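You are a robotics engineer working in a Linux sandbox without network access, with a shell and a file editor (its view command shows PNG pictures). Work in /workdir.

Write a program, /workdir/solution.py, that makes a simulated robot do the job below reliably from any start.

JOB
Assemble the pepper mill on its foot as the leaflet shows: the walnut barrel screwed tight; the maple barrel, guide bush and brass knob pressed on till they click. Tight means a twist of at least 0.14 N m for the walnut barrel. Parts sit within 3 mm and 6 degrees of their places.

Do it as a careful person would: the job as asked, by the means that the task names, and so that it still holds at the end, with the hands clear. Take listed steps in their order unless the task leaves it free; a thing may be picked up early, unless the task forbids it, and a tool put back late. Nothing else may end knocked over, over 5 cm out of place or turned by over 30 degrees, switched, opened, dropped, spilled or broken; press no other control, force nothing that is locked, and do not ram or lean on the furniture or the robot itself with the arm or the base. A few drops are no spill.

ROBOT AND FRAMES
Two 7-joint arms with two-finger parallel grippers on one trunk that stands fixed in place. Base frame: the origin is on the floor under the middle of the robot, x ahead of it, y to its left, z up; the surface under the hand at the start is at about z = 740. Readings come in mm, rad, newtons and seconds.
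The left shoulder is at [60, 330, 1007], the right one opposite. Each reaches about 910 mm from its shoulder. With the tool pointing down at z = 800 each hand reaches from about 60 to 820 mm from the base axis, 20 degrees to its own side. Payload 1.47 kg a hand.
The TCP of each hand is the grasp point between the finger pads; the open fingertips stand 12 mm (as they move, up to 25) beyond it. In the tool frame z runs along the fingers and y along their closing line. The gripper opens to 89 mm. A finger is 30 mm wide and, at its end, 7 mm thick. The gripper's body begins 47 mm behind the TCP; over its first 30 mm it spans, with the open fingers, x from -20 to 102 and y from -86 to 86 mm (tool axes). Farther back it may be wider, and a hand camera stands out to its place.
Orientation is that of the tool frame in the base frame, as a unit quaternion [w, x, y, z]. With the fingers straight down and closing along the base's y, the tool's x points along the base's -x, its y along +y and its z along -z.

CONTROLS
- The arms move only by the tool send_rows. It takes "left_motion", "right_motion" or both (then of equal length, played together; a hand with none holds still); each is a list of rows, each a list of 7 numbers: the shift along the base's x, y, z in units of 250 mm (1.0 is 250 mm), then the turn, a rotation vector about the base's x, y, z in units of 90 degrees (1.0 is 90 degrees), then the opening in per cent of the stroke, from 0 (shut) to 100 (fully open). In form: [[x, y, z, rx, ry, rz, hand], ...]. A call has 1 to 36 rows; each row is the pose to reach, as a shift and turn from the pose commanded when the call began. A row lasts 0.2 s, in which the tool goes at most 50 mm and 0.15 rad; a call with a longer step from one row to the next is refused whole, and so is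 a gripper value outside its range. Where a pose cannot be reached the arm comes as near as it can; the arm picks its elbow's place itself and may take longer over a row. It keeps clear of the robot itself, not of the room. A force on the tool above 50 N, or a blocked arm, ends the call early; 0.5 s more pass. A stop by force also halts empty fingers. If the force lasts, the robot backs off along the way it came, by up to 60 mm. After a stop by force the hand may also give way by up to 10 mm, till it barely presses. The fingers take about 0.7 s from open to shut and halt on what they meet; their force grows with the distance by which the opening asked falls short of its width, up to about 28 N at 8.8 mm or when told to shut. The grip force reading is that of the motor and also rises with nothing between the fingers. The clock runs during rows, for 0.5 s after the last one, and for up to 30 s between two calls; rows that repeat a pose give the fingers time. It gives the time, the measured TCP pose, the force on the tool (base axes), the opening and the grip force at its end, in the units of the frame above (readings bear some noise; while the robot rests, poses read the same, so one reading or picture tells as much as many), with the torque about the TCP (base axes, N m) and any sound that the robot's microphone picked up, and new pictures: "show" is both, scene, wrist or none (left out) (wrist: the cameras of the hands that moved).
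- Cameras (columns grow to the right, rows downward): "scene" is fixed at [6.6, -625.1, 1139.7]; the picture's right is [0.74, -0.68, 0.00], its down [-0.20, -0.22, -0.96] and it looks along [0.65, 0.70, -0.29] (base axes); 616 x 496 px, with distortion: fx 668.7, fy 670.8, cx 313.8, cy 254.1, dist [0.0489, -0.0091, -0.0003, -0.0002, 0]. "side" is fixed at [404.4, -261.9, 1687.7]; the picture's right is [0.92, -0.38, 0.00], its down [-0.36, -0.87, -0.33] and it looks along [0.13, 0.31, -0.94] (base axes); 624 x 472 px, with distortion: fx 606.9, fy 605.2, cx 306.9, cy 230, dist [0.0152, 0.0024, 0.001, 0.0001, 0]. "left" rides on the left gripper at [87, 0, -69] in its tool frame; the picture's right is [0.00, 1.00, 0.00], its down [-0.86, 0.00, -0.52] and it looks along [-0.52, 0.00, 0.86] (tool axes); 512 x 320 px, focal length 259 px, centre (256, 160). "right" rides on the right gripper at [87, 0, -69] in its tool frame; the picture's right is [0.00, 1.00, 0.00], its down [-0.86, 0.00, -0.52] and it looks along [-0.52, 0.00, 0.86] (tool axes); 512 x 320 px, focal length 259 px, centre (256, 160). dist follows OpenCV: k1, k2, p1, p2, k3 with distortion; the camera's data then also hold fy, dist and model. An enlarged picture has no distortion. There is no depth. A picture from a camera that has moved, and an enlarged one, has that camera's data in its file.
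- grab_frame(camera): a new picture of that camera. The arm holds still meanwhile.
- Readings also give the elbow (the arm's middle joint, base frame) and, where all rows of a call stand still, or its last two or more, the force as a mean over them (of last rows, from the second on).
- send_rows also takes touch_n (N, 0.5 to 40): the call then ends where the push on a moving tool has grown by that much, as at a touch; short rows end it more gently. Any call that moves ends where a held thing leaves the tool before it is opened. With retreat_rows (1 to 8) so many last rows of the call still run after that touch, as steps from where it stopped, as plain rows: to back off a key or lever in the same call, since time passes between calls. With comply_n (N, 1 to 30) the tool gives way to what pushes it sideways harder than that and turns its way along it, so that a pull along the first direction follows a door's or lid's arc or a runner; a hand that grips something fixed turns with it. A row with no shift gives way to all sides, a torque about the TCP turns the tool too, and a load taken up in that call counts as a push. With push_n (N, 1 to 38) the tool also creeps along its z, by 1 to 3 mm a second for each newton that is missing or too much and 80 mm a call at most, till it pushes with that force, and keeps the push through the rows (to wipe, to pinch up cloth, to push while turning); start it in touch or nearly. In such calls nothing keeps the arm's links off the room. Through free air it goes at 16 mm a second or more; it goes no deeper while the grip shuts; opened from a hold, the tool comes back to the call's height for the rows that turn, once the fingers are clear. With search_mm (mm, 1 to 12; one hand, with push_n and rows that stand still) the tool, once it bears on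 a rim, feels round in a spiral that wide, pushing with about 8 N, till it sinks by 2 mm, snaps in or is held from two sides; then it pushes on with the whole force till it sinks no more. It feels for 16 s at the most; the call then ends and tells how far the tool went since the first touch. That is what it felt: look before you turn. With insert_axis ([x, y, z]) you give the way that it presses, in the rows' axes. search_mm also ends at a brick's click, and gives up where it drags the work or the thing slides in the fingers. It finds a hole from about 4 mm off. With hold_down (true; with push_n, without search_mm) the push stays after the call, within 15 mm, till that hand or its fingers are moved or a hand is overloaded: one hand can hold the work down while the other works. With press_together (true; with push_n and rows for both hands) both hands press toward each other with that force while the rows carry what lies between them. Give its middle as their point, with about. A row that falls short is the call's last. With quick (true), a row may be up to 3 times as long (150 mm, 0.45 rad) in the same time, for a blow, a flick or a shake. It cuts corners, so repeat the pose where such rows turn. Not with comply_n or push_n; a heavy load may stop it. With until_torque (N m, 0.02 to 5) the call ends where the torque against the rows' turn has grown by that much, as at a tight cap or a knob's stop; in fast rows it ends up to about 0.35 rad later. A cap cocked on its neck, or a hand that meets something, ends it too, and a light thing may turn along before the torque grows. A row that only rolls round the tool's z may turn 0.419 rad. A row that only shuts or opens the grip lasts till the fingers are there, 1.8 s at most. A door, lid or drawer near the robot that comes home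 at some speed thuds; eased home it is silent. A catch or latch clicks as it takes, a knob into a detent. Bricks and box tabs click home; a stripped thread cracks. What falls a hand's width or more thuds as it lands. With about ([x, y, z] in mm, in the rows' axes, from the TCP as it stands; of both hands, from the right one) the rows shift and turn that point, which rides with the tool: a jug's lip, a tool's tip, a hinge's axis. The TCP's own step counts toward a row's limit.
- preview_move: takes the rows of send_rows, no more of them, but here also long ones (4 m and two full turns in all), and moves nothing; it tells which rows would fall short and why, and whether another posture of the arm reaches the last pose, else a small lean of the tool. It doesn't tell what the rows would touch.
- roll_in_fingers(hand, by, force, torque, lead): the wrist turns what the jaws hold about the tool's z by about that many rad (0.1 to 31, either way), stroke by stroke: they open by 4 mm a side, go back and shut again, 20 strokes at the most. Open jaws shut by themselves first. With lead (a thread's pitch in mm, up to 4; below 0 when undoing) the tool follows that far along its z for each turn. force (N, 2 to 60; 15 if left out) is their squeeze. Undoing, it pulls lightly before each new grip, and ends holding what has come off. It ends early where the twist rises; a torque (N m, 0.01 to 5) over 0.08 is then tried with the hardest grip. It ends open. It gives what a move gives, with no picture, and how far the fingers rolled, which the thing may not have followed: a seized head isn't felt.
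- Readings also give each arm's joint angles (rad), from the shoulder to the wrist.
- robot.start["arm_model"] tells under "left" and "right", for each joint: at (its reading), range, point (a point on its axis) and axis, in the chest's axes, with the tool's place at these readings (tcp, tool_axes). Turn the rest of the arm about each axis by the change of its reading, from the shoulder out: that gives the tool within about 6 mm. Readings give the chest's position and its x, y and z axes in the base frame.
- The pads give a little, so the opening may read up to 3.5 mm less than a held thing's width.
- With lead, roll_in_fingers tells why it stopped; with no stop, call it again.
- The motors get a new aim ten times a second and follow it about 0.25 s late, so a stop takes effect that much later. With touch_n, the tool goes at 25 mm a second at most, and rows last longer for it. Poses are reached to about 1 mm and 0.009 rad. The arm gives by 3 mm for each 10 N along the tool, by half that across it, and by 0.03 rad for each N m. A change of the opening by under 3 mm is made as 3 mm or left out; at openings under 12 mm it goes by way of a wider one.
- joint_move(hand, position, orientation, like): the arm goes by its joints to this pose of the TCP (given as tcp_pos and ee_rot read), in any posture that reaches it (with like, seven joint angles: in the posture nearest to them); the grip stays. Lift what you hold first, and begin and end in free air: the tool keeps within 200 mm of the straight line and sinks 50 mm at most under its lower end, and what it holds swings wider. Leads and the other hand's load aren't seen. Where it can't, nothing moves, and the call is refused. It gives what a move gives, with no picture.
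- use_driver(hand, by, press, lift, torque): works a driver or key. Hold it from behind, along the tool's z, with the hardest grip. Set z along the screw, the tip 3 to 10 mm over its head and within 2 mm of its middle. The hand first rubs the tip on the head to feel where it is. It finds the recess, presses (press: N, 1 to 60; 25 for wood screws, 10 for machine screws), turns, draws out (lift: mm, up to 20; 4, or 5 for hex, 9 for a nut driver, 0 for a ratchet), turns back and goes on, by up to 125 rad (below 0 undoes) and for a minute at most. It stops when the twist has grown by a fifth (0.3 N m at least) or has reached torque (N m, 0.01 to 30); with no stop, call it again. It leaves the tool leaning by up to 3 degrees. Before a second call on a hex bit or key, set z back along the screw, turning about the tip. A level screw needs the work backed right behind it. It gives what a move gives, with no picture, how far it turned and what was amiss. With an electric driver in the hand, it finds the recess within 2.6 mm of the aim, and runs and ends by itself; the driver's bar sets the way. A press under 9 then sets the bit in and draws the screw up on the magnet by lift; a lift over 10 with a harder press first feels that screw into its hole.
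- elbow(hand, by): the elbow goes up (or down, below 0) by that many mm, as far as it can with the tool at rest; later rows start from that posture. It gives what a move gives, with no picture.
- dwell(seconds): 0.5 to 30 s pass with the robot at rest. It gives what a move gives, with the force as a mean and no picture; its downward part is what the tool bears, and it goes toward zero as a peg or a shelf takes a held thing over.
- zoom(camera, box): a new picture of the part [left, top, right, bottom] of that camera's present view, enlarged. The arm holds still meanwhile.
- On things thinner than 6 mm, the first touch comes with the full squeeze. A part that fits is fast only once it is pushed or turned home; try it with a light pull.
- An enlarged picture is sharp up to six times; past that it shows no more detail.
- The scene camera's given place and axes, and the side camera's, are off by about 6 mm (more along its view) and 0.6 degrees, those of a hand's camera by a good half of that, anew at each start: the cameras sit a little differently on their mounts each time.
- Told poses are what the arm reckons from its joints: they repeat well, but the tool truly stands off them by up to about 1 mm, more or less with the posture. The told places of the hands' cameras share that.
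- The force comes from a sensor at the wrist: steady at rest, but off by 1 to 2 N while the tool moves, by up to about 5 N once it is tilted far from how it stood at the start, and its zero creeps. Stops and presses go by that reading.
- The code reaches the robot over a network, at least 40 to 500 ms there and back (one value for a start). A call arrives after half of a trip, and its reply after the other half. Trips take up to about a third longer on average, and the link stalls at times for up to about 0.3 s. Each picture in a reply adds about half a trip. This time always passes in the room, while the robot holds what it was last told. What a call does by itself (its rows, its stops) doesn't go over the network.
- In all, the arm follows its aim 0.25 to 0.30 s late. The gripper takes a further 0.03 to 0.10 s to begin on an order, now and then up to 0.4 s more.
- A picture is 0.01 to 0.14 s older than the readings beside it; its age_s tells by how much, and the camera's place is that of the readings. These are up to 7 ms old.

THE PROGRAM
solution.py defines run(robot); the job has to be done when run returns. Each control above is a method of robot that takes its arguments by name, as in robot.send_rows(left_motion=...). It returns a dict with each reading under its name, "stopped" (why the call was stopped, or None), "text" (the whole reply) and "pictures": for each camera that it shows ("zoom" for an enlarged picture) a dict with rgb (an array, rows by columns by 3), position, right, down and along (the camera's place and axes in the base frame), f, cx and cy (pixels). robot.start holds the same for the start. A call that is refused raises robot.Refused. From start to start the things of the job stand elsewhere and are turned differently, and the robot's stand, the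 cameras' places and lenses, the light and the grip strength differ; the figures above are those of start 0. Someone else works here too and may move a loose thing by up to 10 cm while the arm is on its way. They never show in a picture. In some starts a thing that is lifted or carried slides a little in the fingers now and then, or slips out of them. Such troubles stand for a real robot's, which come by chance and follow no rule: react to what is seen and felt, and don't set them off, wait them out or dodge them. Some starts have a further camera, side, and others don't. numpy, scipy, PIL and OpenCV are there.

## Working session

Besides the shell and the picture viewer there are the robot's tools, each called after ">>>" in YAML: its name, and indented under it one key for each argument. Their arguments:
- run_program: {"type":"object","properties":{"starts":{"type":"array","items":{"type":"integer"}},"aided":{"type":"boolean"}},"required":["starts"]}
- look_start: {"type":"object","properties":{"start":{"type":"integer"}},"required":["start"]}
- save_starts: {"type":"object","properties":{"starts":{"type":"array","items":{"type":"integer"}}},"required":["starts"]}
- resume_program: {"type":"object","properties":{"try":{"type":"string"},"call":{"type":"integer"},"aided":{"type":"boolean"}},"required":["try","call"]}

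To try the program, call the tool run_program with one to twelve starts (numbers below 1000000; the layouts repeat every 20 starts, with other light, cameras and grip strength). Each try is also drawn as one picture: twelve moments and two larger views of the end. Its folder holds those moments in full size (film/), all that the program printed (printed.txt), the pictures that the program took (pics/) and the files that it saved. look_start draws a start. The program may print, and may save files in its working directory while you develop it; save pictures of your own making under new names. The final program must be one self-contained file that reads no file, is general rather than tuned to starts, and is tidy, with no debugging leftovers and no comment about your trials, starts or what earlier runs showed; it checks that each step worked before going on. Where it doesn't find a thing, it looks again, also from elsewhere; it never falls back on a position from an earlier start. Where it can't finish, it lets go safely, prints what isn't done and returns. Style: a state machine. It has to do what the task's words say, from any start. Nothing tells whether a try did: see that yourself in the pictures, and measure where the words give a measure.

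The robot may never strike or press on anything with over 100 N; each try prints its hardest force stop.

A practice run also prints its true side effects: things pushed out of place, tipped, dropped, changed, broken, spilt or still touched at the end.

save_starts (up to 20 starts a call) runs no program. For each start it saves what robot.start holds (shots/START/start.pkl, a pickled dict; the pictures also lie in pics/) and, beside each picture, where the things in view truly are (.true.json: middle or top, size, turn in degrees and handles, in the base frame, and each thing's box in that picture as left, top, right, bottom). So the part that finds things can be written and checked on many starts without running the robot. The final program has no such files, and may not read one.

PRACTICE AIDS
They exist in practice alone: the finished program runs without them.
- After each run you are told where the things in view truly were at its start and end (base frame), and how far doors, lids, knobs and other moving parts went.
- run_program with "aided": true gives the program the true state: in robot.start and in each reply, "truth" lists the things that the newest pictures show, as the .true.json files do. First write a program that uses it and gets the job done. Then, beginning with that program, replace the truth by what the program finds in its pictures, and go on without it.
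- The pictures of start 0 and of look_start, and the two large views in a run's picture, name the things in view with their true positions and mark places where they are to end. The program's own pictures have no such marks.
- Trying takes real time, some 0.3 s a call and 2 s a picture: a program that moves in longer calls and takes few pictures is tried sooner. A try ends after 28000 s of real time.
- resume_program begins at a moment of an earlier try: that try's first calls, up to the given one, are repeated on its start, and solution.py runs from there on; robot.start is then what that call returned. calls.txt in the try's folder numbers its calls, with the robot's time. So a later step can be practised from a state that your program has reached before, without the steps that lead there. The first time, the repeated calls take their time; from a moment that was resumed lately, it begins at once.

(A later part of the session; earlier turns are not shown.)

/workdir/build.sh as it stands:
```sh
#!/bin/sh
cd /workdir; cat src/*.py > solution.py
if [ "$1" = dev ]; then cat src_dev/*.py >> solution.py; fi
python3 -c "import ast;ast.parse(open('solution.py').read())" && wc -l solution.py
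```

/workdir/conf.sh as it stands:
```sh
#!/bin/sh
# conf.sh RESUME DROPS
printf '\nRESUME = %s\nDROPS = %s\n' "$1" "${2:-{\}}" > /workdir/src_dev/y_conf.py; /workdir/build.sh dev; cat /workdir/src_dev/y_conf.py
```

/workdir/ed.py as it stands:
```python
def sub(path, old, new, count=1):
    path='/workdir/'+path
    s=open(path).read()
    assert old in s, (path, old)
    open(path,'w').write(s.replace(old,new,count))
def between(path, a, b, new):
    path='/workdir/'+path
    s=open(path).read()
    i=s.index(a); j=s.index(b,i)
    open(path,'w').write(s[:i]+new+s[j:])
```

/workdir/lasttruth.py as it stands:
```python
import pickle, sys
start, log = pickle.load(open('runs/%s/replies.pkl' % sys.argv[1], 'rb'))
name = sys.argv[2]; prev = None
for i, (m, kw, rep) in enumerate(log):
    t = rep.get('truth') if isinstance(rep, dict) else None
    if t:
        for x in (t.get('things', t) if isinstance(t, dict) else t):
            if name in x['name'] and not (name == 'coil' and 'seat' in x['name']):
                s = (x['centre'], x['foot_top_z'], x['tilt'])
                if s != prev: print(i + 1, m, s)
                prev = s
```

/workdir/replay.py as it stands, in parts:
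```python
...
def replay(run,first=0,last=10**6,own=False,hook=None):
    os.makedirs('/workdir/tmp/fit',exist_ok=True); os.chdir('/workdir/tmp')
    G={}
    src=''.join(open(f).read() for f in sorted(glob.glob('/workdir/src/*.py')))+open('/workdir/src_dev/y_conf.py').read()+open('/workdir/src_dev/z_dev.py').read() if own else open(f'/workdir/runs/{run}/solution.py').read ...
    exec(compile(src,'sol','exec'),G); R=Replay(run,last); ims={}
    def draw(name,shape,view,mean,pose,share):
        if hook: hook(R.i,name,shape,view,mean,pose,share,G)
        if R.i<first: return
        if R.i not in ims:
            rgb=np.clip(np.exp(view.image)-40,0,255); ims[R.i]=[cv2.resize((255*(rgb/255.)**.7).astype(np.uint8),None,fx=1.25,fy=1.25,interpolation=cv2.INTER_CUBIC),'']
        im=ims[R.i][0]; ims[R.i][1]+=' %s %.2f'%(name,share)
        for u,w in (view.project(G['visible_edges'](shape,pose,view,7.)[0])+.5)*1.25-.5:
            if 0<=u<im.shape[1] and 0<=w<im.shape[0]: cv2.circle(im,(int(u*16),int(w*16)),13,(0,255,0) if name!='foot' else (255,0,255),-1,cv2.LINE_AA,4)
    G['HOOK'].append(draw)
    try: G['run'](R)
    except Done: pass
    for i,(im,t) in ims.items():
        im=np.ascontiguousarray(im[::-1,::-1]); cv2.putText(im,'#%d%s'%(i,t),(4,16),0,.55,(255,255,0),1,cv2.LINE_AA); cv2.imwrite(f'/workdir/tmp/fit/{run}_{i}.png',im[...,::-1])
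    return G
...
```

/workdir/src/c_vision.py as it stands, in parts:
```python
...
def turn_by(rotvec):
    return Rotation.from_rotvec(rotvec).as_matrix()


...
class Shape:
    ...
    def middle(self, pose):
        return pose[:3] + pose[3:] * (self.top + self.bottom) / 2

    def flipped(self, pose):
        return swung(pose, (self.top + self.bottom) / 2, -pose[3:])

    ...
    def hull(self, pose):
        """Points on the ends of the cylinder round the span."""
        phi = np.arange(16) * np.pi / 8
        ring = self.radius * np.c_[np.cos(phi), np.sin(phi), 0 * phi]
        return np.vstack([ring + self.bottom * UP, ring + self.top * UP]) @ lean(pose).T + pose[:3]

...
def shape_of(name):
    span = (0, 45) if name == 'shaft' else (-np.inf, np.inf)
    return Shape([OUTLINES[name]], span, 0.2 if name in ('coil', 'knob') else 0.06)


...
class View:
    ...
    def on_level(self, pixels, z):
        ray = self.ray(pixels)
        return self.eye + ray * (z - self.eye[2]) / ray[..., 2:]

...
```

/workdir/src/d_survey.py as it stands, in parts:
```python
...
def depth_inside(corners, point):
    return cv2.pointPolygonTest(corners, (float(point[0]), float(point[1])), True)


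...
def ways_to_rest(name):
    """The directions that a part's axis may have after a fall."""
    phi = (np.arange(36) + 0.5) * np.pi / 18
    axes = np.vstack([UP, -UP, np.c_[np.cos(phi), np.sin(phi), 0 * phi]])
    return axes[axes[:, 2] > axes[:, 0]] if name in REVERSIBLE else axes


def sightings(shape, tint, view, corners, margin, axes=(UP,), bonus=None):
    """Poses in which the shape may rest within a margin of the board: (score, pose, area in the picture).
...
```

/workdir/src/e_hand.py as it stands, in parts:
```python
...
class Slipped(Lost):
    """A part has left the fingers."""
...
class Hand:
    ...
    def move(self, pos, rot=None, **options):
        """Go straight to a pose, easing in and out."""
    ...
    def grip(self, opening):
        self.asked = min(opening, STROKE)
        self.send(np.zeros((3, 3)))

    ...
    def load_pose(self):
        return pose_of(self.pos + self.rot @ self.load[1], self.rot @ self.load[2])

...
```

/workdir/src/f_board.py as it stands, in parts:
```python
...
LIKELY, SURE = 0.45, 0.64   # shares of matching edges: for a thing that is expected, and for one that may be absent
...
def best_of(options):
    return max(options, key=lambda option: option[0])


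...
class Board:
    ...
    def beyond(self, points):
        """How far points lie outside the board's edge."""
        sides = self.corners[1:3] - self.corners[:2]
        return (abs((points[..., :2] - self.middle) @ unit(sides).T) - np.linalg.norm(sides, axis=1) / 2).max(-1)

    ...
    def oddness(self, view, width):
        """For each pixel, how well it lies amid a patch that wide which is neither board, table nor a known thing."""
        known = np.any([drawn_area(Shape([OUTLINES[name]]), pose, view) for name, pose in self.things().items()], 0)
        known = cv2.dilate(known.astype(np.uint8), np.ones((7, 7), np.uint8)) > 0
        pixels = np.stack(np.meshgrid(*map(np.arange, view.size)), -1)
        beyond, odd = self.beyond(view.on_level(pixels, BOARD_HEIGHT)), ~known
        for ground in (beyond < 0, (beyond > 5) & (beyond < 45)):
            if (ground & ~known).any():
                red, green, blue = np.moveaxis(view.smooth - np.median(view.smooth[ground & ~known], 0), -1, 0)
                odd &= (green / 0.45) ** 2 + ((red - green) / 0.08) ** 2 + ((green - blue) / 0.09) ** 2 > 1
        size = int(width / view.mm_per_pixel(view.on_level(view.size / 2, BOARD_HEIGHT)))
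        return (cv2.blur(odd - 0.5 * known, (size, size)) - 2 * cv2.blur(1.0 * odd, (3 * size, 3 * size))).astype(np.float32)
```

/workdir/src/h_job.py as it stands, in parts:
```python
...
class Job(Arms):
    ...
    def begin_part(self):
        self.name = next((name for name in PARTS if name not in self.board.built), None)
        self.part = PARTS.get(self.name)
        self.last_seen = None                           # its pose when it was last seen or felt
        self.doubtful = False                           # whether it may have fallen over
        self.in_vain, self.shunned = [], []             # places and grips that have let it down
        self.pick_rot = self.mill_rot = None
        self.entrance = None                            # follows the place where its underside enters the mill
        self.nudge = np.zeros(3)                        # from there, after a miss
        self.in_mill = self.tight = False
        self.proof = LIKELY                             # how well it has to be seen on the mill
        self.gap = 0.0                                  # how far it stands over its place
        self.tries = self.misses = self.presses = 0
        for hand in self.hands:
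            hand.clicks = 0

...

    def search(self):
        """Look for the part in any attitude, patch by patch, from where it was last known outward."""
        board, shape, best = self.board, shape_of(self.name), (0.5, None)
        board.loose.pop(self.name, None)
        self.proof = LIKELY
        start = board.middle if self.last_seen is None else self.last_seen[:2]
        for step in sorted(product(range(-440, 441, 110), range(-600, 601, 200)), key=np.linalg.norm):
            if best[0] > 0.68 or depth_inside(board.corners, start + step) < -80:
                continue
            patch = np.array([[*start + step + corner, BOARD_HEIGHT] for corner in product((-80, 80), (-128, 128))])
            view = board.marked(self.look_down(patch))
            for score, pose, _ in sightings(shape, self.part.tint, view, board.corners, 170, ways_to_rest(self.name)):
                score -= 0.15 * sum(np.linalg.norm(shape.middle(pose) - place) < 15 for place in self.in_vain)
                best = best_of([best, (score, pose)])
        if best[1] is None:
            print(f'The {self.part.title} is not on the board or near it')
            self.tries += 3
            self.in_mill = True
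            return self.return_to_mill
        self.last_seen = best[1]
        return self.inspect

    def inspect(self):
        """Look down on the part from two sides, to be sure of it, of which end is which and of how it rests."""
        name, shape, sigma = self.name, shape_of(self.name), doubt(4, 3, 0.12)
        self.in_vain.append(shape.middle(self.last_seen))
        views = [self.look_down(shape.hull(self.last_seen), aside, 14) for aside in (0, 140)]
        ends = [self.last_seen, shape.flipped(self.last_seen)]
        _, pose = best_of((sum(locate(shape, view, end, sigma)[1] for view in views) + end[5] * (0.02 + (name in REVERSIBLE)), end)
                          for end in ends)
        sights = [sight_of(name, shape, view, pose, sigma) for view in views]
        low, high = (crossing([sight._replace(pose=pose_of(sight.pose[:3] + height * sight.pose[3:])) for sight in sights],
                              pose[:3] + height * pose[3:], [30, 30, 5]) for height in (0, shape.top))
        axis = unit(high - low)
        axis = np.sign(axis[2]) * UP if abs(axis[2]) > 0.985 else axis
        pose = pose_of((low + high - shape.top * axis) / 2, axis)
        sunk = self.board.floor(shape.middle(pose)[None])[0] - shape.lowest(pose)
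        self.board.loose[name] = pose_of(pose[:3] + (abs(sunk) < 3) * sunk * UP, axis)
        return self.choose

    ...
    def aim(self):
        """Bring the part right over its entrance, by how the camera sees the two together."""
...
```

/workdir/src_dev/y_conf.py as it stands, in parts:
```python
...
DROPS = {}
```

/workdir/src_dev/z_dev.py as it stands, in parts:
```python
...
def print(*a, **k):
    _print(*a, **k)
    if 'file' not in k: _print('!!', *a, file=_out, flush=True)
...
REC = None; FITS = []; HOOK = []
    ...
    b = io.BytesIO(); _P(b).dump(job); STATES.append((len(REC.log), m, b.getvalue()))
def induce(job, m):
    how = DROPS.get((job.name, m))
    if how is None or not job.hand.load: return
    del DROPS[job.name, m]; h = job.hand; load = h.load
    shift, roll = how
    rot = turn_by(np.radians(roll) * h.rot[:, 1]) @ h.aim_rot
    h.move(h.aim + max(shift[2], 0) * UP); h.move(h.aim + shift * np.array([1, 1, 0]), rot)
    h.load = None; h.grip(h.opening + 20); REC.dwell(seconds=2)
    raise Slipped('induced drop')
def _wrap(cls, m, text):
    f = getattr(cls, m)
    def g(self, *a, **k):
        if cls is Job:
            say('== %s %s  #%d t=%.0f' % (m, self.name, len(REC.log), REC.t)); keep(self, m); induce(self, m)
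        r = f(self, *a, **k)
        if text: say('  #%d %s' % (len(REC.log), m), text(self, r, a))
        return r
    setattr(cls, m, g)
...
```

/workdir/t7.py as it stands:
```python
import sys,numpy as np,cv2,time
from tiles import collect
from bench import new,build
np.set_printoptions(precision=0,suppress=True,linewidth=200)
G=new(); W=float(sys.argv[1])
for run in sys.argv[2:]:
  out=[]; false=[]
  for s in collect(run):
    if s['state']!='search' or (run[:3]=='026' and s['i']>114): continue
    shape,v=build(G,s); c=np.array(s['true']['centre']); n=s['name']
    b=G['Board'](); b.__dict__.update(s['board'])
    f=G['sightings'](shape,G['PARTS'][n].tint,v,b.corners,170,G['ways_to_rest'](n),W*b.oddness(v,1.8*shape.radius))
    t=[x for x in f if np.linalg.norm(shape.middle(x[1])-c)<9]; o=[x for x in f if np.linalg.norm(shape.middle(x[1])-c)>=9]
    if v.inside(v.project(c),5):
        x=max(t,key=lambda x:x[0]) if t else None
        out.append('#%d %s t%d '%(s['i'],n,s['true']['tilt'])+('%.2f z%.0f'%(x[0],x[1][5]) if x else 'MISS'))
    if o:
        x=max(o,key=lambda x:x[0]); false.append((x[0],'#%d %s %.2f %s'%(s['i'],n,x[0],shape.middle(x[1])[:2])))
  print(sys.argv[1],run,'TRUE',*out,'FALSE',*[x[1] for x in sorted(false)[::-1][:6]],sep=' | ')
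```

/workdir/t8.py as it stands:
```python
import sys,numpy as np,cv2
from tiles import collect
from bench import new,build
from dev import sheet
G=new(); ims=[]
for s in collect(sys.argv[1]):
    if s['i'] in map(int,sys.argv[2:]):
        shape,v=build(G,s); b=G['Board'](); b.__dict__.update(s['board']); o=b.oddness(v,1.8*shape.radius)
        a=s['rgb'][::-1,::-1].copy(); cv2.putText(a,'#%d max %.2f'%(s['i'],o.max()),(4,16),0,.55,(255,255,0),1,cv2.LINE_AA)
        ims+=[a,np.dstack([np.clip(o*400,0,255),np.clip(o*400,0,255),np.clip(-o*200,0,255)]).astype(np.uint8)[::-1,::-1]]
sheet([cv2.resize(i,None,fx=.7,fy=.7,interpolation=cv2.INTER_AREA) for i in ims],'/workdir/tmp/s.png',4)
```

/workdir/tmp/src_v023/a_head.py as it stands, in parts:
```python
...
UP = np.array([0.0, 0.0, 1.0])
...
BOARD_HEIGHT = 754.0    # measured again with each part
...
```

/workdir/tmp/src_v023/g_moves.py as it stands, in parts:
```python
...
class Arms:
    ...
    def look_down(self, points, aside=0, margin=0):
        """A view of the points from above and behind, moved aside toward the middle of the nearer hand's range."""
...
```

View /workdir/tmp/s.png

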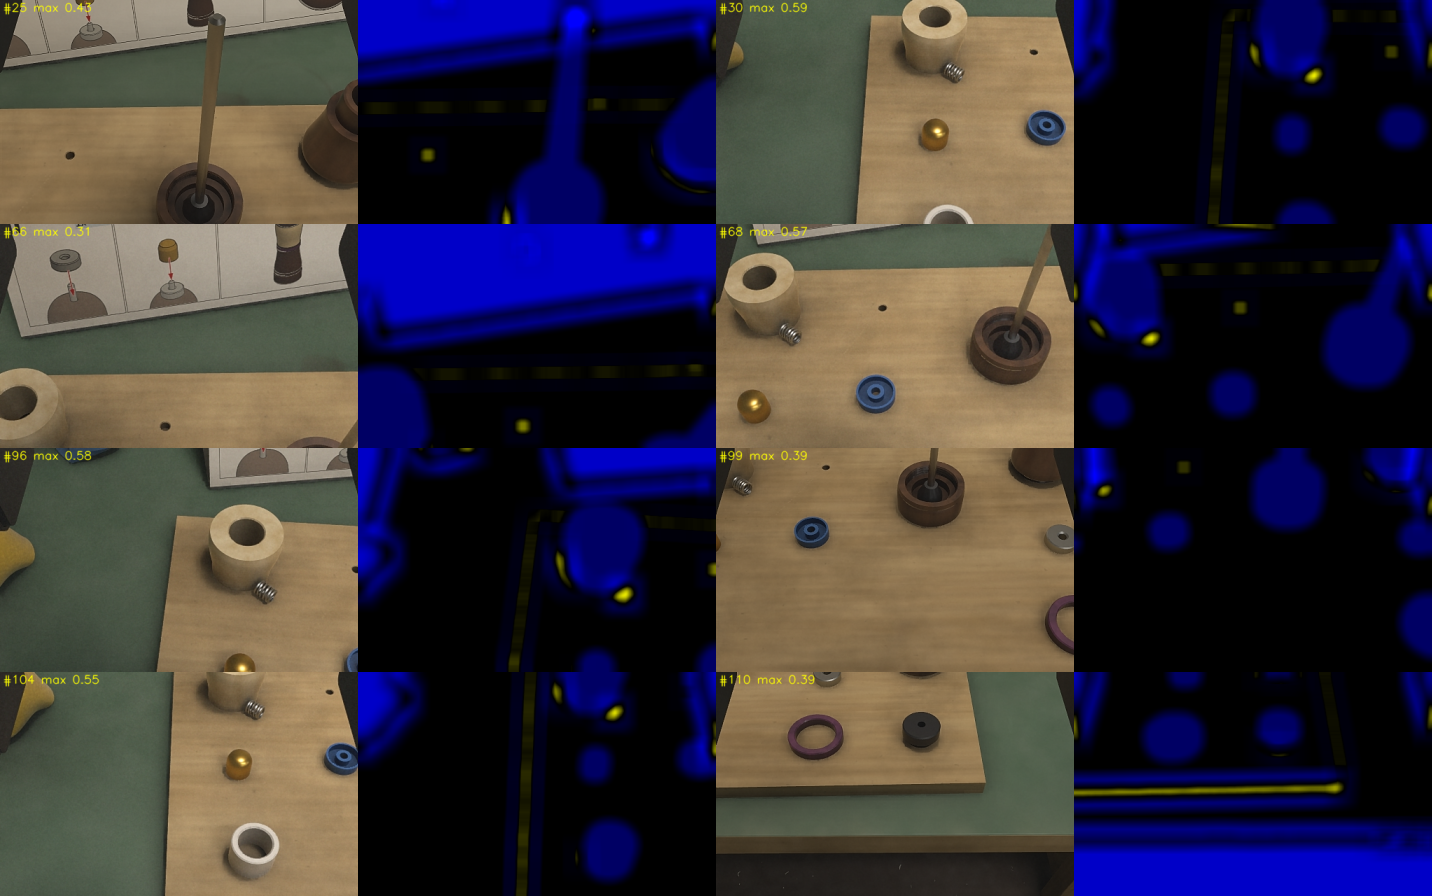

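```bash
cd /workdir && python3 - <<'E'
from ed import *
between('src/h_job.py','    def search(self):','    def inspect','''    def search(self):
        """Look for the part in any attitude, patch by patch, from where it was last known outward."""
        board, shape, best = self.board, shape_of(self.name), (0.55, None)
        board.loose.pop(self.name, None)
        self.proof = LIKELY
        start = board.middle if self.last_seen is None else self.last_seen[:2]
        for step in sorted(product(range(-440, 441, 110), range(-600, 601, 200)), key=np.linalg.norm):
            if best[0] > 0.8 or depth_inside(board.corners, start + step) < -80:
                continue
            view = self.look_down(np.array([[*start + step + corner, BOARD_HEIGHT] for corner in product((-80, 80), (-128, 128))]))
            bonus = 0.5 * board.oddness(view, 1.8 * shape.radius)
            for score, pose, _ in sightings(shape, self.part.tint, view, board.corners, 170, ways_to_rest(self.name), bonus):
                score -= 0.2 * sum(np.linalg.norm(shape.middle(pose) - place) < 15 for place in self.in_vain)
                best = best_of([best, (score, pose)])
        if best[1] is None:
            print(f'The {self.part.title} is not on the board or near it')
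            self.tries += 2
            self.in_mill = True
            return self.return_to_mill
        self.suspect = best[1]
        return self.inspect

''')
sub('src/h_job.py','''        self.in_vain.append(shape.middle(self.last_seen))
        views = [self.look_down(shape.hull(self.last_seen), aside, 14) for aside in (0, 140)]
        ends = [self.last_seen, shape.flipped(self.last_seen)]
''','''        self.in_vain.append(shape.middle(self.suspect))
        views = [self.look_down(shape.hull(self.suspect), aside, 14) for aside in (0, 140)]
        ends = [self.suspect, shape.flipped(self.suspect)]
''')
sub('src/h_job.py','''        self.doubtful = False                           # whether it may have fallen over
''','''        self.doubtful = False                           # whether it may have fallen over
        self.suspect = None                             # the pose that a search has come up with
''')
E
./build.sh dev
```

```text
1656 solution.py
```

>>> resume_program:
  try: "025_start10"
  call: 75
  aided: true

```text
start 10: the program ran to its end; ended at 1105 s after 367 calls; force stops 0; side effects: mill spring on the floor; picture: runs/027_start10/film.png
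truly, at the start (base frame, mm): mill foot middle [602.0, -49.0, 766.0], turned -89.0 degrees; grinder shaft middle [650.0, 46.0, 830.0], turned -89.0 degrees; coil spring middle [475.0, 39.0, 761.0], turned -89.0 degrees; ring burr middle [474.0, 129.0, 765.0], turned -89.0 degrees; blue spring seat middle [565.0, 50.0, 758.0], turned -89.0 degrees; purple band middle [478.0, -151.0, 758.0], turned -89.0 degrees; domed mill head middle [585.0, -245.0, 771.0], turned -89.0 degrees; steel collar middle [558.0, -155.0, 758.0], turned -89.0 degrees; walnut barrel middle [648.0, -154.0, 788.0], turned -89.0 degrees; maple barrel middle [644.0, 136.0, 775.0], turned -89.0 degrees; guide bush middle [480.0, -241.0, 762.0], turned -89.0 degrees; brass knob middle [554.0, 135.0, 763.0], turned -89.0 degrees; assembly board middle [562.0, -50.0, 747.0], turned -89.0 degrees; yellow cloth middle [595.0, 410.0, 762.0], its own corners [[538.0, 470.0, 741.0], [489.0, 369.0, 744.0], [673.0, 409.0, 741.0], [638.0, 522.0, 741.0]], 24% lying open
truly, at the end (base frame, mm): mill foot middle [602.0, -49.0, 766.0], turned -89.0 degrees; grinder shaft middle [602.0, -49.0, 838.0], turned -93.0 degrees; ring burr middle [474.0, 129.0, 765.0], turned -89.0 degrees; blue spring seat middle [565.0, 50.0, 758.0], turned -89.0 degrees; purple band middle [478.0, -151.0, 758.0], turned -89.0 degrees; domed mill head middle [585.0, -245.0, 771.0], turned -89.0 degrees; steel collar middle [558.0, -155.0, 758.0], turned -89.0 degrees; walnut barrel middle [648.0, -154.0, 788.0], turned -89.0 degrees; maple barrel middle [644.0, 136.0, 775.0], turned -89.0 degrees; guide bush middle [480.0, -241.0, 762.0], turned -89.0 degrees; brass knob middle [554.0, 135.0, 763.0], turned -89.0 degrees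; yellow cloth middle [595.0, 410.0, 762.0], its own corners [[538.0, 470.0, 741.0], [489.0, 369.0, 744.0], [673.0, 409.0, 741.0], [638.0, 522.0, 741.0]], 24% lying open; assembly board middle [562.0, -50.0, 747.0], turned -89.0 degrees
Setback: the coil spring is not at its height on the mill
Setback: the coil spring is not where it should be
Setback: the coil spring is not where it should be
Setback: the coil spring is not where it should be
Setback: the coil spring is not where it should be
Setback: the coil spring is not where it should be
Setback: the coil spring is not where it should be
Setback: the coil spring is not where it should be
Setback: the coil spring is not where it should be
Not done: coil spring, ring burr, blue spring seat, walnut barrel, purple band, maple barrel, guide bush, domed head, steel collar, brass knob
calls 367 robot time 1104.9
```

```bash
cd /workdir && grep -v -- '->' runs/027_start10/trace.txt | grep -v survey | cut -c1-210 | sed -n 8,50p
```

```text
!! Setback: the coil spring is not at its height on the mill
== recover coil  #11 t=161
  #12 grip right asked 38 opening 38.3 pos [559.49 -34.1  858.75]
== calibrate coil  #18 t=178
== search coil  #18 t=178
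  #21 tile 0.53 [ 642.04 -179.48  757.83   -0.55   -0.84   -0.04] 0.44 [605.58 -77.22 760.47  -0.17  -0.98   0.04] 0.32 [658.08  51.41 760.19  -0.84  -0.53  -0.07]
  #23 tile 0.40 [569.94  24.81 759.74  -0.3    0.95  -0.  ] 0.38 [ 431.68 -105.24  759.63   -0.99   -0.07   -0.08] 0.26 [ 551.94 -164.37  760.42   -0.35   -0.94    0.01]
  #25 tile 0.57 [600.13 -19.58 761.13  -0.11   0.99   0.02] 0.57 [598.97  -5.47 761.1    0.07  -1.    -0.02] 0.54 [793.36 -77.16 745.39  -0.09  -1.     0.03]
  #27 tile 0.52 [ 585.8  -272.02  759.07   -0.24   -0.97    0.09] 0.52 [ 587.25 -272.52  757.46   -0.25   -0.96    0.09] 0.48 [ 605.22 -205.11  760.53   -0.18   -0.98   -0.07]
  #31 tile 0.52 [646.96 160.71 759.28  -0.24   0.97   0.02] 0.51 [644.73 173.94 760.04   0.1   -0.99   0.01] 0.49 [654.41 168.62 760.14  -0.96  -0.28   0.05]
  #34 tile 0.47 [ 428.4  -167.54  746.71   -0.06   -1.     -0.01] 0.45 [ 421.43 -172.94  758.97   -0.35    0.93    0.09] 0.44 [ 432.82 -180.37  746.06   -0.21    0.98    0.  ]
  #36 tile 0.55 [ 426.47 -273.73  759.64   -0.43   -0.9    -0.02] 0.50 [ 430.84 -285.16  760.39   -0.83    0.55   -0.03] 0.46 [ 422.32 -227.98  758.49   -0.15   -0.99   -0.  ]
  #39 tile 0.56 [419.25 176.81 758.97  -0.05   1.     0.02] 0.55 [418.81 190.66 759.08   0.01  -1.    -0.01] 0.44 [606.94 191.94 745.53  -0.05   1.     0.07]
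  #42 tile 0.63 [ 602.14 -206.46  760.1    -0.4    -0.92    0.03] 0.61 [ 828.46 -229.97  745.31   -0.24   -0.97   -0.07] 0.61 [ 825.68 -241.96  744.76   -0.19    0.98   -0.02]
  #45 tile 0.53 [749.64 160.3  746.04  -0.24   0.97  -0.1 ] 0.50 [643.98 168.43 759.49  -0.91  -0.41   0.01] 0.42 [634.05 164.2  753.65   0.     0.     1.  ]
  #48 tile 0.73 [ 420.52 -274.35  759.11   -0.24   -0.97   -0.02] 0.73 [ 417.93 -287.92  758.79    0.08    1.     -0.03] 0.72 [ 434.03 -277.51  745.51   -0.26   -0.97   -0.01]
  #51 tile 0.71 [414.   173.94 760.5   -0.06   1.    -0.01] 0.65 [413.15 187.67 760.56   0.02  -1.     0.03] 0.61 [425.32 188.88 746.99   0.03  -1.     0.02]
== inspect coil  #51 t=270
  #53 swing left [ 0.82 -0.79 -0.1   2.59 -0.07  1.34 -2.38]
  #58 see coil   [ 418.25 -288.38  761.39] lean [ 0.22  0.98 -0.01] d [ 1.08 -0.44  2.56] share 0.42  TRUE [864.0, -740.0] z[-2.0, 14.0] t90
!! Setback: the coil spring is not where it should be
== recover coil  #58 t=282
== calibrate coil  #63 t=296
== search coil  #63 t=296
  #66 tile -0.50 [562.04  50.14 754.7    0.     0.     1.  ]
  #68 tile -0.37 [556.88  48.8  754.92   0.     0.     1.  ]
  #70 tile 0.62 [598.69 -20.24 759.55  -0.2    0.98   0.01] 0.61 [794.46 -77.7  745.33  -0.11  -0.99   0.04] 0.47 [795.06 -90.44 744.97  -0.14   0.99   0.01]
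  #72 tile 0.48 [ 586.44 -272.48  758.34   -0.25   -0.96    0.09] 0.44 [ 584.7  -286.2   759.16    0.03    1.     -0.09] 0.41 [ 661.52 -192.38  760.62   -0.11    0.99   -0.07]
  #75 tile 0.64 [645.61 159.98 759.28  -0.12   0.99  -0.01] 0.60 [644.69 173.56 759.15   0.05  -1.    -0.01] 0.36 [688.56 193.75 746.08  -0.05   0.99   0.09]
  #78 tile 0.48 [427.34  16.58 745.78  -0.23   0.97   0.02] 0.41 [ 432.79 -179.59  745.07   -0.09    1.     -0.02] 0.40 [ 430.97 -165.99  745.32   -0.1    -0.99    0.01]
  #80 tile 0.53 [ 428.12 -274.5   759.16   -0.48   -0.88   -0.05] 0.48 [ 422.12 -230.89  758.16   -0.12   -0.99    0.  ] 0.47 [ 434.39 -285.9   741.42    0.      0.      1.  ]
  #83 tile 0.53 [419.11 176.29 758.87   0.01   1.    -0.02] 0.50 [419.21 190.16 758.86  -0.02  -1.     0.03] 0.44 [612.76 206.16 745.98   0.03  -1.    -0.04]
  #87 tile 0.63 [ 605.76 -208.35  760.08   -0.41   -0.91   -0.04] 0.63 [ 828.36 -230.17  745.31   -0.24   -0.97   -0.07] 0.50 [ 830.3  -243.79  745.97   -0.2     0.98   -0.01]
  #91 tile 0.49 [745.01 155.72 744.82  -0.11   0.99  -0.01] 0.46 [642.98 168.31 759.52  -0.92  -0.39  -0.  ] 0.37 [648.65 159.77 759.3   -0.28   0.96  -0.05]
  #95 tile 0.73 [ 422.2  -274.93  758.27   -0.23   -0.97   -0.05] 0.70 [ 434.   -277.55  745.08   -0.21   -0.98   -0.03] 0.59 [ 433.86 -285.46  741.94    0.      0.      1.  ]
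  #98 tile 0.64 [414.05 174.18 760.7   -0.07   1.    -0.01] 0.63 [426.61 178.25 745.87  -0.04   1.     0.01] 0.57 [426.04 189.17 746.12   0.01  -1.     0.03]
== inspect coil  #98 t=392
  #100 swing left [ 0.81 -0.79 -0.09  2.58 -0.07  1.34 -2.38]
  #105 see coil   [ 434.34 -292.41  742.17] lean [ 0.18  0.98 -0.01] d [ 3.27 -1.17 -2.51] share 0.43  TRUE [864.0, -740.0] z[-2.0, 14.0] t90
!! Setback: the coil spring is not where it should be
== recover coil  #105 t=404
== calibrate coil  #110 t=418
== search coil  #110 t=418
```

```bash
cd /workdir && python3 - <<'E'
from ed import *
sub('src/f_board.py','''        beyond, odd = self.beyond(view.on_level(pixels, BOARD_HEIGHT)), ~known
''','''        beyond = self.beyond(view.on_level(pixels, BOARD_HEIGHT))
        board_side = (abs(beyond - 6) < 12) & (view.smooth @ [1, 0, -1] > 0.2)
        odd = ~known & ~board_side
''')
sub('src/h_job.py','(0.55, None)','(0.62, None)')
between('src_dev/z_dev.py','def induce(job, m):','def _wrap','''def induce(job, m):
    how = DROPS.get((job.name, m))
    if how is None or not job.hand.load: return
    del DROPS[job.name, m]; h = job.hand
    (x, y, z), roll = how
    rot = turn_by(np.radians(roll) * h.rot[:, 1]) @ h.aim_rot
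    mid = (shape_of(job.name).middle(h.load_pose()) - h.pos) @ h.rot
    pos = np.r_[job.board.middle + [x, y], BOARD_HEIGHT + z] - rot @ mid
    h.move(h.aim + 130 * UP); h.move(np.r_[pos[:2], h.aim[2]]); h.move(h.aim, rot); h.move(pos, rot, touch_n=5)
    h.load = None; h.grip(h.opening + 20); REC.dwell(seconds=2)
    raise Slipped('induced drop')
''')
E
./conf.sh None "{('shaft','carry'):((-50,20,40),80), ('burr','carry'):((-70,0,30),90), ('seat','carry'):((-70,0,35),115), ('walnut','carry'):((-70,0,40),90), ('band','carry'):((-70,0,40),90), ('maple','carry'):((-70,0,38),90), ('bush','carry'):((-70,0,30),90), ('head','carry'):((-70,0,45),110), ('collar','carry'):((-70,0,30),115), ('knob','carry'):((-70,0,28),90)}"
```

```text
1660 solution.py

RESUME = None
DROPS = {('shaft','carry'):((-50,20,40),80), ('burr','carry'):((-70,0,30),90), ('seat','carry'):((-70,0,35),115), ('walnut','carry'):((-70,0,40),90), ('band','carry'):((-70,0,40),90), ('maple','carry'):((-70,0,38),90), ('bush','carry'):((-70,0,30),90), ('head','carry'):((-70,0,45),110), ('collar','carry'):((-70,0,30),115), ('knob','carry'):((-70,0,28),90)}
```

>>> run_program:
  starts: [3,4]
  aided: true

```text
start 3: the program ran to its end; ended at 2054 s after 956 calls; force stops 3, the hardest at 67 N; side effects: none; picture: runs/028_start3/film.png
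truly, at the start (base frame, mm): mill foot middle [510.0, 105.0, 766.0], turned -90.0 degrees; grinder shaft middle [560.0, 200.0, 830.0], turned -90.0 degrees; coil spring middle [385.0, 195.0, 761.0], turned -90.0 degrees; ring burr middle [385.0, 285.0, 765.0], turned -90.0 degrees; blue spring seat middle [475.0, 205.0, 758.0], turned -90.0 degrees; purple band middle [385.0, 5.0, 758.0], turned -90.0 degrees; domed mill head middle [490.0, -90.0, 771.0], turned -90.0 degrees; steel collar middle [465.0, 0.0, 758.0], turned -90.0 degrees; walnut barrel middle [555.0, 0.0, 788.0], turned -90.0 degrees; maple barrel middle [555.0, 290.0, 775.0], turned -90.0 degrees; guide bush middle [385.0, -85.0, 762.0], turned -90.0 degrees; brass knob middle [465.0, 290.0, 763.0], turned -90.0 degrees; assembly board middle [470.0, 105.0, 747.0], turned -90.0 degrees
truly, at the end (base frame, mm): mill foot middle [513.0, 105.0, 766.0], turned -90.0 degrees; grinder shaft middle [513.0, 105.0, 838.0], turned -111.0 degrees; coil spring middle [513.0, 104.0, 783.0], turned -94.0 degrees; ring burr middle [513.0, 105.0, 773.0], turned -1.0 degrees; blue spring seat middle [513.0, 104.0, 794.0], turned -67.0 degrees; purple band middle [513.0, 105.0, 825.0], turned -96.0 degrees; domed mill head middle [513.0, 105.0, 888.0], turned -97.0 degrees; steel collar middle [513.0, 105.0, 909.0], turned -103.0 degrees; walnut barrel middle [513.0, 105.0, 804.0], turned -100.0 degrees; maple barrel middle [513.0, 105.0, 850.0], turned -87.0 degrees; guide bush middle [513.0, 105.0, 872.0], turned -100.0 degrees; brass knob middle [513.0, 105.0, 923.0], turned -86.0 degrees; yellow cloth middle [495.0, 560.0, 762.0], its own corners [[438.0, 620.0, 741.0], [389.0, 519.0, 744.0], [573.0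, 560.0, 741.0], [537.0, 672.0, 741.0]], 24% lying open; assembly board middle [470.0, 105.0, 747.0], turned -90.0 degrees
Setback: induced drop
Setback: induced drop
Setback: something is in the way of the left hand
Setback: something is in the way of the left hand
Setback: the walnut barrel is not where it should be
Setback: something is in the way of the left hand
Setback: something is in the way of the left hand
Setback: something is in the way of the left hand
Setback: something is in the way of the left hand
Setback: something is in the way of the left hand
Setback: something is in the way of the left hand
calls 956 robot time 2054.1

start 4: the program ran to its end; ended at 1856 s after 891 calls; force stops 2, the hardest at 68 N; side effects: none; picture: runs/028_start4/film.png
truly, at the start (base frame, mm): mill foot middle [510.0, 5.0, 766.0], turned -90.0 degrees; grinder shaft middle [560.0, 100.0, 830.0], turned -90.0 degrees; coil spring middle [385.0, 95.0, 761.0], turned -90.0 degrees; ring burr middle [385.0, 185.0, 765.0], turned -90.0 degrees; blue spring seat middle [475.0, 105.0, 758.0], turned -90.0 degrees; purple band middle [385.0, -95.0, 758.0], turned -90.0 degrees; domed mill head middle [490.0, -190.0, 771.0], turned -90.0 degrees; steel collar middle [465.0, -100.0, 758.0], turned -90.0 degrees; walnut barrel middle [555.0, -100.0, 788.0], turned -90.0 degrees; maple barrel middle [555.0, 190.0, 775.0], turned -90.0 degrees; guide bush middle [385.0, -185.0, 762.0], turned -90.0 degrees; brass knob middle [465.0, 190.0, 763.0], turned -90.0 degrees; assembly board middle [470.0, 5.0, 747.0], turned -90.0 degrees; yellow cloth middle [495.0, 460.0, 762.0], its own corners [[438.0, 520.0, 741.0], [389.0, 419.0, 744.0], [574.0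, 459.0, 741.0], [538.0, 572.0, 741.0]], 24% lying open
truly, at the end (base frame, mm): mill foot middle [511.0, 5.0, 766.0], turned -90.0 degrees; grinder shaft middle [511.0, 5.0, 838.0], turned -93.0 degrees; coil spring middle [511.0, 4.0, 783.0], turned -92.0 degrees; ring burr middle [511.0, 5.0, 773.0], turned 5.0 degrees; blue spring seat middle [511.0, 5.0, 794.0], turned -74.0 degrees; purple band middle [511.0, 4.0, 825.0], turned -74.0 degrees; domed mill head middle [511.0, 5.0, 888.0], turned -77.0 degrees; steel collar middle [511.0, 5.0, 909.0], turned -79.0 degrees; walnut barrel middle [511.0, 5.0, 804.0], turned -62.0 degrees; maple barrel middle [511.0, 5.0, 850.0], turned -86.0 degrees; guide bush middle [511.0, 5.0, 872.0], turned -73.0 degrees; brass knob middle [511.0, 5.0, 923.0], turned -81.0 degrees; yellow cloth middle [495.0, 460.0, 762.0], its own corners [[438.0, 520.0, 741.0], [389.0, 419.0, 744.0], [574.0, 459.0, 741.0], [538.0, 572.0, 741.0]], 24% lying open; assembly board middle [470.0, 5.0, 747.0], turned -90.0 degrees
Setback: induced drop
Setback: induced drop
Setback: something is in the way of the left hand
Setback: something is in the way of the right hand
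Setback: something is in the way of the right hand
Setback: something is in the way of the left hand
Setback: something is in the way of the right hand
Setback: something is in the way of the right hand
Setback: something is in the way of the right hand
Setback: something is in the way of the left hand
calls 891 robot time 1855.5
```

```bash
cd /workdir; for r in 028_start3 028_start4; do echo $r; grep -E '^!!|tile|inspect \[|put_down \[|choose (left|right) pose.* x (0|-0\.[0-2])|above 50|blocked|^== (pick|carry|recover)' runs/$r/trace.txt | cut -c1-170 | awk '/^== /{s=$2" "$3" "$4; next} {print s" > "$0}' | head -42; done
```

```text
028_start3
carry shaft #45 > !! Setback: induced drop
recover shaft #51 >   #61 tile 0.86 [405.97 116.66 764.83   0.86   0.51  -0.05] 0.57 [477.8  164.14 765.5   -0.87  -0.49  -0.01] 0.56 [434.98 120.83 765.25  -1.    -0.09  -0.02]
recover shaft #51 >   #65 inspect [404.09 117.12 766.17   0.86   0.5   -0.06]
recover shaft #51 >   #65 choose left pose [404.09 117.12 766.17   0.86   0.5   -0.06] pick turn 62 x 0.00 mill turn 45
pick shaft #65 >   #81 put_down [407.92  83.03 764.85   0.05   1.     0.  ] turn 116 x -0.06
pick shaft #65 >   #90 tile 0.64 [409.82  84.85 764.77  -0.05   1.    -0.04] 0.58 [406.57 190.53 765.88  -0.07  -1.     0.04] 0.58 [406.28 144.94 765.19  -0.02   1.     0.03]
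pick shaft #65 >   #92 tile 0.42 [332.09 199.69 751.61   0.02  -1.    -0.  ] 0.39 [331.56 189.63 752.15   0.01  -1.     0.02] 0.38 [333.68  86.95 751.81  -0.06   1.     0.03]
pick shaft #65 >   #94 tile 0.38 [414.81 168.19 764.29  -0.03  -1.     0.  ] 0.36 [410.72  79.65 764.53   0.1    0.99  -0.1 ] 0.34 [597.69  13.13 765.5    0.05   1.    -0.02]
pick shaft #65 >   #97 tile 0.58 [ 332.54 -134.48  750.84    0.01    1.     -0.03] 0.55 [ 331.51 -148.44  751.78    0.02    1.     -0.02] 0.55 [332.78 -29.99 750.9   -0.03  -1.     0.04]
pick shaft #65 >   #100 tile 0.59 [407.85 200.28 765.57   0.08   1.    -0.03] 0.58 [405.41 153.67 764.83   0.06   1.    -0.  ] 0.52 [411.46 236.37 765.35  -0.11  -0.99   0.02]
pick shaft #65 >   #105 tile 0.42 [592.66  -5.41 765.52   0.05   1.    -0.03] 0.38 [602.53  -7.86 764.4    0.     1.    -0.03] 0.37 [725.71 -45.38 750.29  -0.15   0.99   0.  ]
pick shaft #65 >   #108 tile 0.53 [ 331.23 -133.54  751.87   -0.02    1.      0.05] 0.50 [331.67 -45.22 751.58  -0.02  -1.     0.02] 0.49 [331.72  12.09 751.66  -0.02  -1.     0.02]
pick shaft #65 >   #111 tile 0.42 [334.16 260.15 751.85  -0.04  -1.     0.02] 0.37 [340.78 343.15 750.34  -0.26  -0.96  -0.01] 0.35 [404.13 120.98 765.75   0.02   1.     0.  ]
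pick shaft #65 >   #116 tile 0.33 [575.82 -18.56 764.57   0.43  -0.9    0.05] 0.33 [ 595.75 -134.76  765.14    0.03    1.     -0.02] 0.27 [ 613.06 -275.69  751.13    0.09    1.      0.02]
pick shaft #65 >   #119 tile 0.44 [411.15 204.42 764.18   0.05   1.     0.01] 0.38 [598.56 284.18 765.33   0.02  -1.    -0.  ] 0.38 [590.   282.42 764.93  -0.03  -1.     0.04]
pick shaft #65 >   #123 tile 0.43 [722.46 -55.88 751.86  -0.19   0.98   0.03] 0.43 [725.34 -55.16 749.57  -0.2    0.98   0.03] 0.34 [ 593.22 -148.31  764.77    0.01    1.     -0.03]
pick shaft #65 >   #126 tile 0.40 [660.56 388.07 750.92   0.26  -0.96  -0.07] 0.34 [585.48 272.78 764.83   0.38  -0.92   0.04] 0.34 [580.74 337.37 764.48  -1.     0.03  -0.02]
pick shaft #65 >   #130 inspect [408.26  84.29 768.03   0.01   1.    -0.07]
pick shaft #65 >   #130 choose left pose [408.26  84.29 768.03   0.01   1.    -0.07] pick turn 125 x 0.80 mill turn 45
carry burr #197 > !! Setback: induced drop
recover burr #203 >   #213 tile 1.02 [413.3  111.96 771.77  -0.75  -0.66  -0.01] 0.96 [397.4   96.92 770.13   0.75   0.66   0.02] 0.82 [398.79  96.41 769.51   0.64   0.77   0.02]
recover burr #203 >   #217 inspect [412.84 111.72 770.    -0.75  -0.66  -0.  ]
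recover burr #203 >   #217 choose left pose [412.84 111.72 770.    -0.75  -0.66  -0.  ] pick turn 253 x 0.87 mill turn 315
pick burr #217 >   #233 put_down [379.  135.5 754.    0.    0.    1. ] turn 274 x -0.50
pick burr #217 >   #244 tile 1.08 [379.5  135.39 778.31   0.     0.    -1.  ] 1.04 [380.19 135.38 754.9   -0.    -0.     1.  ] 0.89 [365.23 136.28 770.41   1.    -0.05  -0.02]
pick burr #217 >   #247 inspect [378.72 135.43 754.     0.     0.     1.  ]
carry seat #284 > !! Setback: something is in the way of the left hand
recover seat #289 >   #295 put_down [379.  135.5 754.    0.    0.    1. ] turn 55 x -0.60
recover seat #289 >   #304 tile 1.10 [383.26 137.12 758.48  -0.    -0.    -1.  ] 1.10 [381.06 136.88 753.93   0.     0.     1.  ] 0.87 [376.87 137.04 767.12  -1.     0.05   0.03]
recover seat #289 >   #308 inspect [379.45 136.57 754.     0.     0.     1.  ]
carry walnut #349 > !! Setback: something is in the way of the left hand
recover walnut #353 >   #359 put_down [409.  165.5 754.    0.    0.    1. ] turn 44 x -0.60
recover walnut #353 >   #368 tile 1.17 [407.88 166.48 755.52   0.    -0.     1.  ] 0.67 [381.94 164.15 782.12   1.     0.09   0.05] 0.66 [418.41 166.63 750.45  -0.     0.     1.  ]
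recover walnut #353 >   #374 inspect [407.24 166.56 754.     0.     0.     1.  ]
pick walnut #379 > !! Setback: the walnut barrel is not where it should be
recover walnut #385 >   #395 tile 1.10 [412.7  219.49 755.7    0.    -0.     1.  ] 0.58 [418.36 190.56 782.46  -0.3    0.95   0.02] 0.57 [416.87 190.2  783.41  -0.29   0.96   0.03]
recover walnut #385 >   #399 inspect [412.   219.44 754.     0.     0.     1.  ]
carry band #529 > !! Setback: something is in the way of the left hand
recover band #533 >   #539 put_down [379.  105.5 754.    0.    0.    1. ] turn 34 x -0.60
recover band #533 >   #549 tile 1.00 [379.82 105.37 755.27  -0.    -0.     1.  ] 0.61 [367.34 106.54 776.11  -1.     0.08   0.04] 0.51 [365.68 110.23 777.36  -0.81  -0.59   0.  ]
recover band #533 >   #552 inspect [379.34 105.43 754.     0.     0.     1.  ]
carry maple #592 > !! Setback: something is in the way of the left hand
028_start4
carry shaft #45 > !! Setback: induced drop
recover shaft #51 >   #61 tile 0.90 [402.29  22.76 764.89   0.93   0.35  -0.05] 0.47 [400.53  10.93 764.62   0.72   0.69   0.  ] 0.27 [523.18 225.71 764.2   -0.03  -1.    -0.  ]
recover shaft #51 >   #65 inspect [400.52  23.13 765.02   0.94   0.35  -0.05]
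recover shaft #51 >   #65 choose left pose [400.52  23.13 765.02   0.94   0.35  -0.05] pick turn 62 x 0.00 mill turn 45
pick shaft #65 >   #79 put_down [405.44 -42.91 764.85   0.09   1.     0.  ] turn 127 x -0.05
pick shaft #65 >   #93 tile 0.80 [405.94 -42.67 764.98   0.09   1.    -0.02] 0.63 [398.62 -42.13 766.     0.21   0.98   0.02] 0.62 [397.26 -48.55 763.61   0.1    0.99   0.03]
pick shaft #65 >   #97 inspect [405.78 -42.55 765.49   0.1    0.99  -0.05]
pick shaft #65 >   #98 choose left pose [405.78 -42.55 765.49   0.1    0.99  -0.05] pick turn 131 x 0.80 mill turn 45
carry burr #161 > !! Setback: induced drop
recover burr #167 >   #177 tile 1.10 [410.93  18.52 770.95  -0.95  -0.31  -0.01] 1.05 [390.53  11.46 769.33   0.95   0.31   0.02] 0.69 [406.9    4.87 771.51  -0.44   0.9   -0.01]
recover burr #167 >   #181 inspect [410.31  18.61 770.    -0.95  -0.31   0.  ]
recover burr #167 >   #181 choose left pose [410.31  18.61 770.    -0.95  -0.31   0.  ] pick turn 240 x 0.87 mill turn 315
pick burr #181 >   #198 put_down [377.5  39.5 754.    0.    0.    1. ] turn 274 x -0.50
pick burr #181 >   #211 tile 1.11 [377.56  40.02 777.46   0.     0.    -1.  ] 1.06 [378.13  40.03 754.2   -0.    -0.     1.  ] 0.88 [361.97  41.12 771.03   1.    -0.06  -0.01]
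pick burr #181 >   #215 inspect [377.11  39.78 754.     0.     0.     1.  ]
carry seat #254 > !! Setback: something is in the way of the left hand
recover seat #259 >   #265 put_down [377.5  39.5 754.    0.    0.    1. ] turn 65 x -0.60
recover seat #259 >   #274 tile 1.11 [379.69  40.16 753.72   0.    -0.     1.  ] 1.10 [381.94  40.35 758.19  -0.     0.    -1.  ] 0.84 [375.07  40.31 767.68  -1.     0.06   0.05]
recover seat #259 >   #278 inspect [378.02  39.88 754.     0.     0.     1.  ]
carry walnut #320 > !! Setback: something is in the way of the right hand
recover walnut #324 >   #330 put_down [377.5   9.5 754.    0.    0.    1. ] turn 44 x -0.60
recover walnut #324 >   #338 tile 1.15 [378.17   9.72 755.    -0.     0.     1.  ] 1.14 [378.65   9.73 754.56  -0.     0.     1.  ] 0.64 [352.84   7.47 780.37   0.99   0.1    0.03]
recover walnut #324 >   #341 inspect [377.11   9.61 754.     0.     0.     1.  ]
carry band #463 > !! Setback: something is in the way of the right hand
recover band #467 >   #473 put_down [377.5   9.5 754.    0.    0.    1. ] turn 54 x -0.61
recover band #467 >   #484 tile 1.01 [378.71   9.92 754.89   0.    -0.     1.  ] 0.65 [365.93  10.9  775.74  -1.     0.07   0.02] 0.55 [363.99  12.17 777.12  -0.84  -0.54   0.03]
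recover band #467 >   #488 inspect [378.34   9.82 754.     0.     0.     1.  ]
carry maple #528 > !! Setback: something is in the way of the left hand
recover maple #532 >   #538 put_down [377.5   9.5 754.    0.    0.    1. ] turn 75 x -0.60
recover maple #532 >   #547 tile 0.95 [378.69   8.77 754.96   0.    -0.     1.  ] 0.55 [427.57  14.91 781.68  -0.99  -0.13   0.11] 0.48 [395.31  -7.84 782.4   -0.43   0.9    0.07]
recover maple #532 >   #550 inspect [378.31   8.8  754.     0.     0.     1.  ]
carry bush #611 > !! Setback: something is in the way of the right hand
recover bush #615 >   #621 put_down [377.5   9.5 754.    0.    0.    1. ] turn 65 x -0.60
recover bush #615 >   #631 tile 1.18 [378.07   9.73 755.07  -0.     0.     1.  ] 0.82 [384.13   9.96 769.81  -1.    -0.03   0.08] 0.80 [381.29   9.8  772.48   0.    -0.    -1.  ]
recover bush #615 >   #634 inspect [377.25   9.71 754.     0.     0.     1.  ]
carry head #695 > !! Setback: something is in the way of the right hand
recover head #699 >   #705 put_down [377.5   9.5 754.    0.    0.    1. ] turn 76 x -0.60
recover head #699 >   #713 tile 1.26 [378.42  10.07 754.44  -0.     0.     1.  ] 1.25 [378.93  10.07 753.86  -0.     0.     1.  ] 1.05 [371.89  20.54 781.72  -0.67  -0.72   0.18]
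recover head #699 >   #717 inspect [376.73  11.73 754.     0.     0.     1.  ]
carry collar #762 > !! Setback: something is in the way of the right hand
recover collar #766 >   #773 put_down [377.5   9.5 754.    0.    0.    1. ] turn 65 x -0.60
recover collar #766 >   #783 tile 1.14 [378.06  10.2  754.78  -0.     0.     1.  ] 1.11 [378.19  10.12 762.58   0.     0.    -1.  ] 0.84 [369.44  10.44 766.4    0.94  -0.34   0.  ]
```

```bash
cd /workdir && for r in 028_start3 028_start4; do python3 lasttruth.py $r burr | tail -1 | cut -c1-200; grep -nE 'above 50|blocked|overload' runs/$r/trace.txt | cut -c1-150;  done; grep -E '^(==|!!)' runs/028_start3/trace.txt | grep -B1 'in the way' | head -30 | tr '\n' ' '; (timeout 560 python3 tiles.py 028_start3 & timeout 560 python3 tiles.py 028_start4; wait)
```

```text
946 send_rows ([513.0, 105.0, 773.0], [762.0, 785.0], 180)
829 send_rows ([511.0, 5.0, 773.0], [762.0, 785.0], 180)
== carry seat  #284 t=617 !! Setback: something is in the way of the left hand -- == carry walnut  #349 t=759 !! Setback: something is in the way of the left hand -- == carry band  #529 t=1153 !! Setback: something is in the way of the left hand -- == carry maple  #592 t=1295 !! Setback: something is in the way of the left hand -- == carry bush  #678 t=1470 !! Setback: something is in the way of the left hand -- == carry head  #761 t=1634 !! Setback: something is in the way of the left hand -- == carry collar  #826 t=1771 !! Setback: something is in the way of the left hand -- == carry knob  #889 t=1907 !! Setback: something is in the way of the left hand 028_start4 36
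028_start3 50
```

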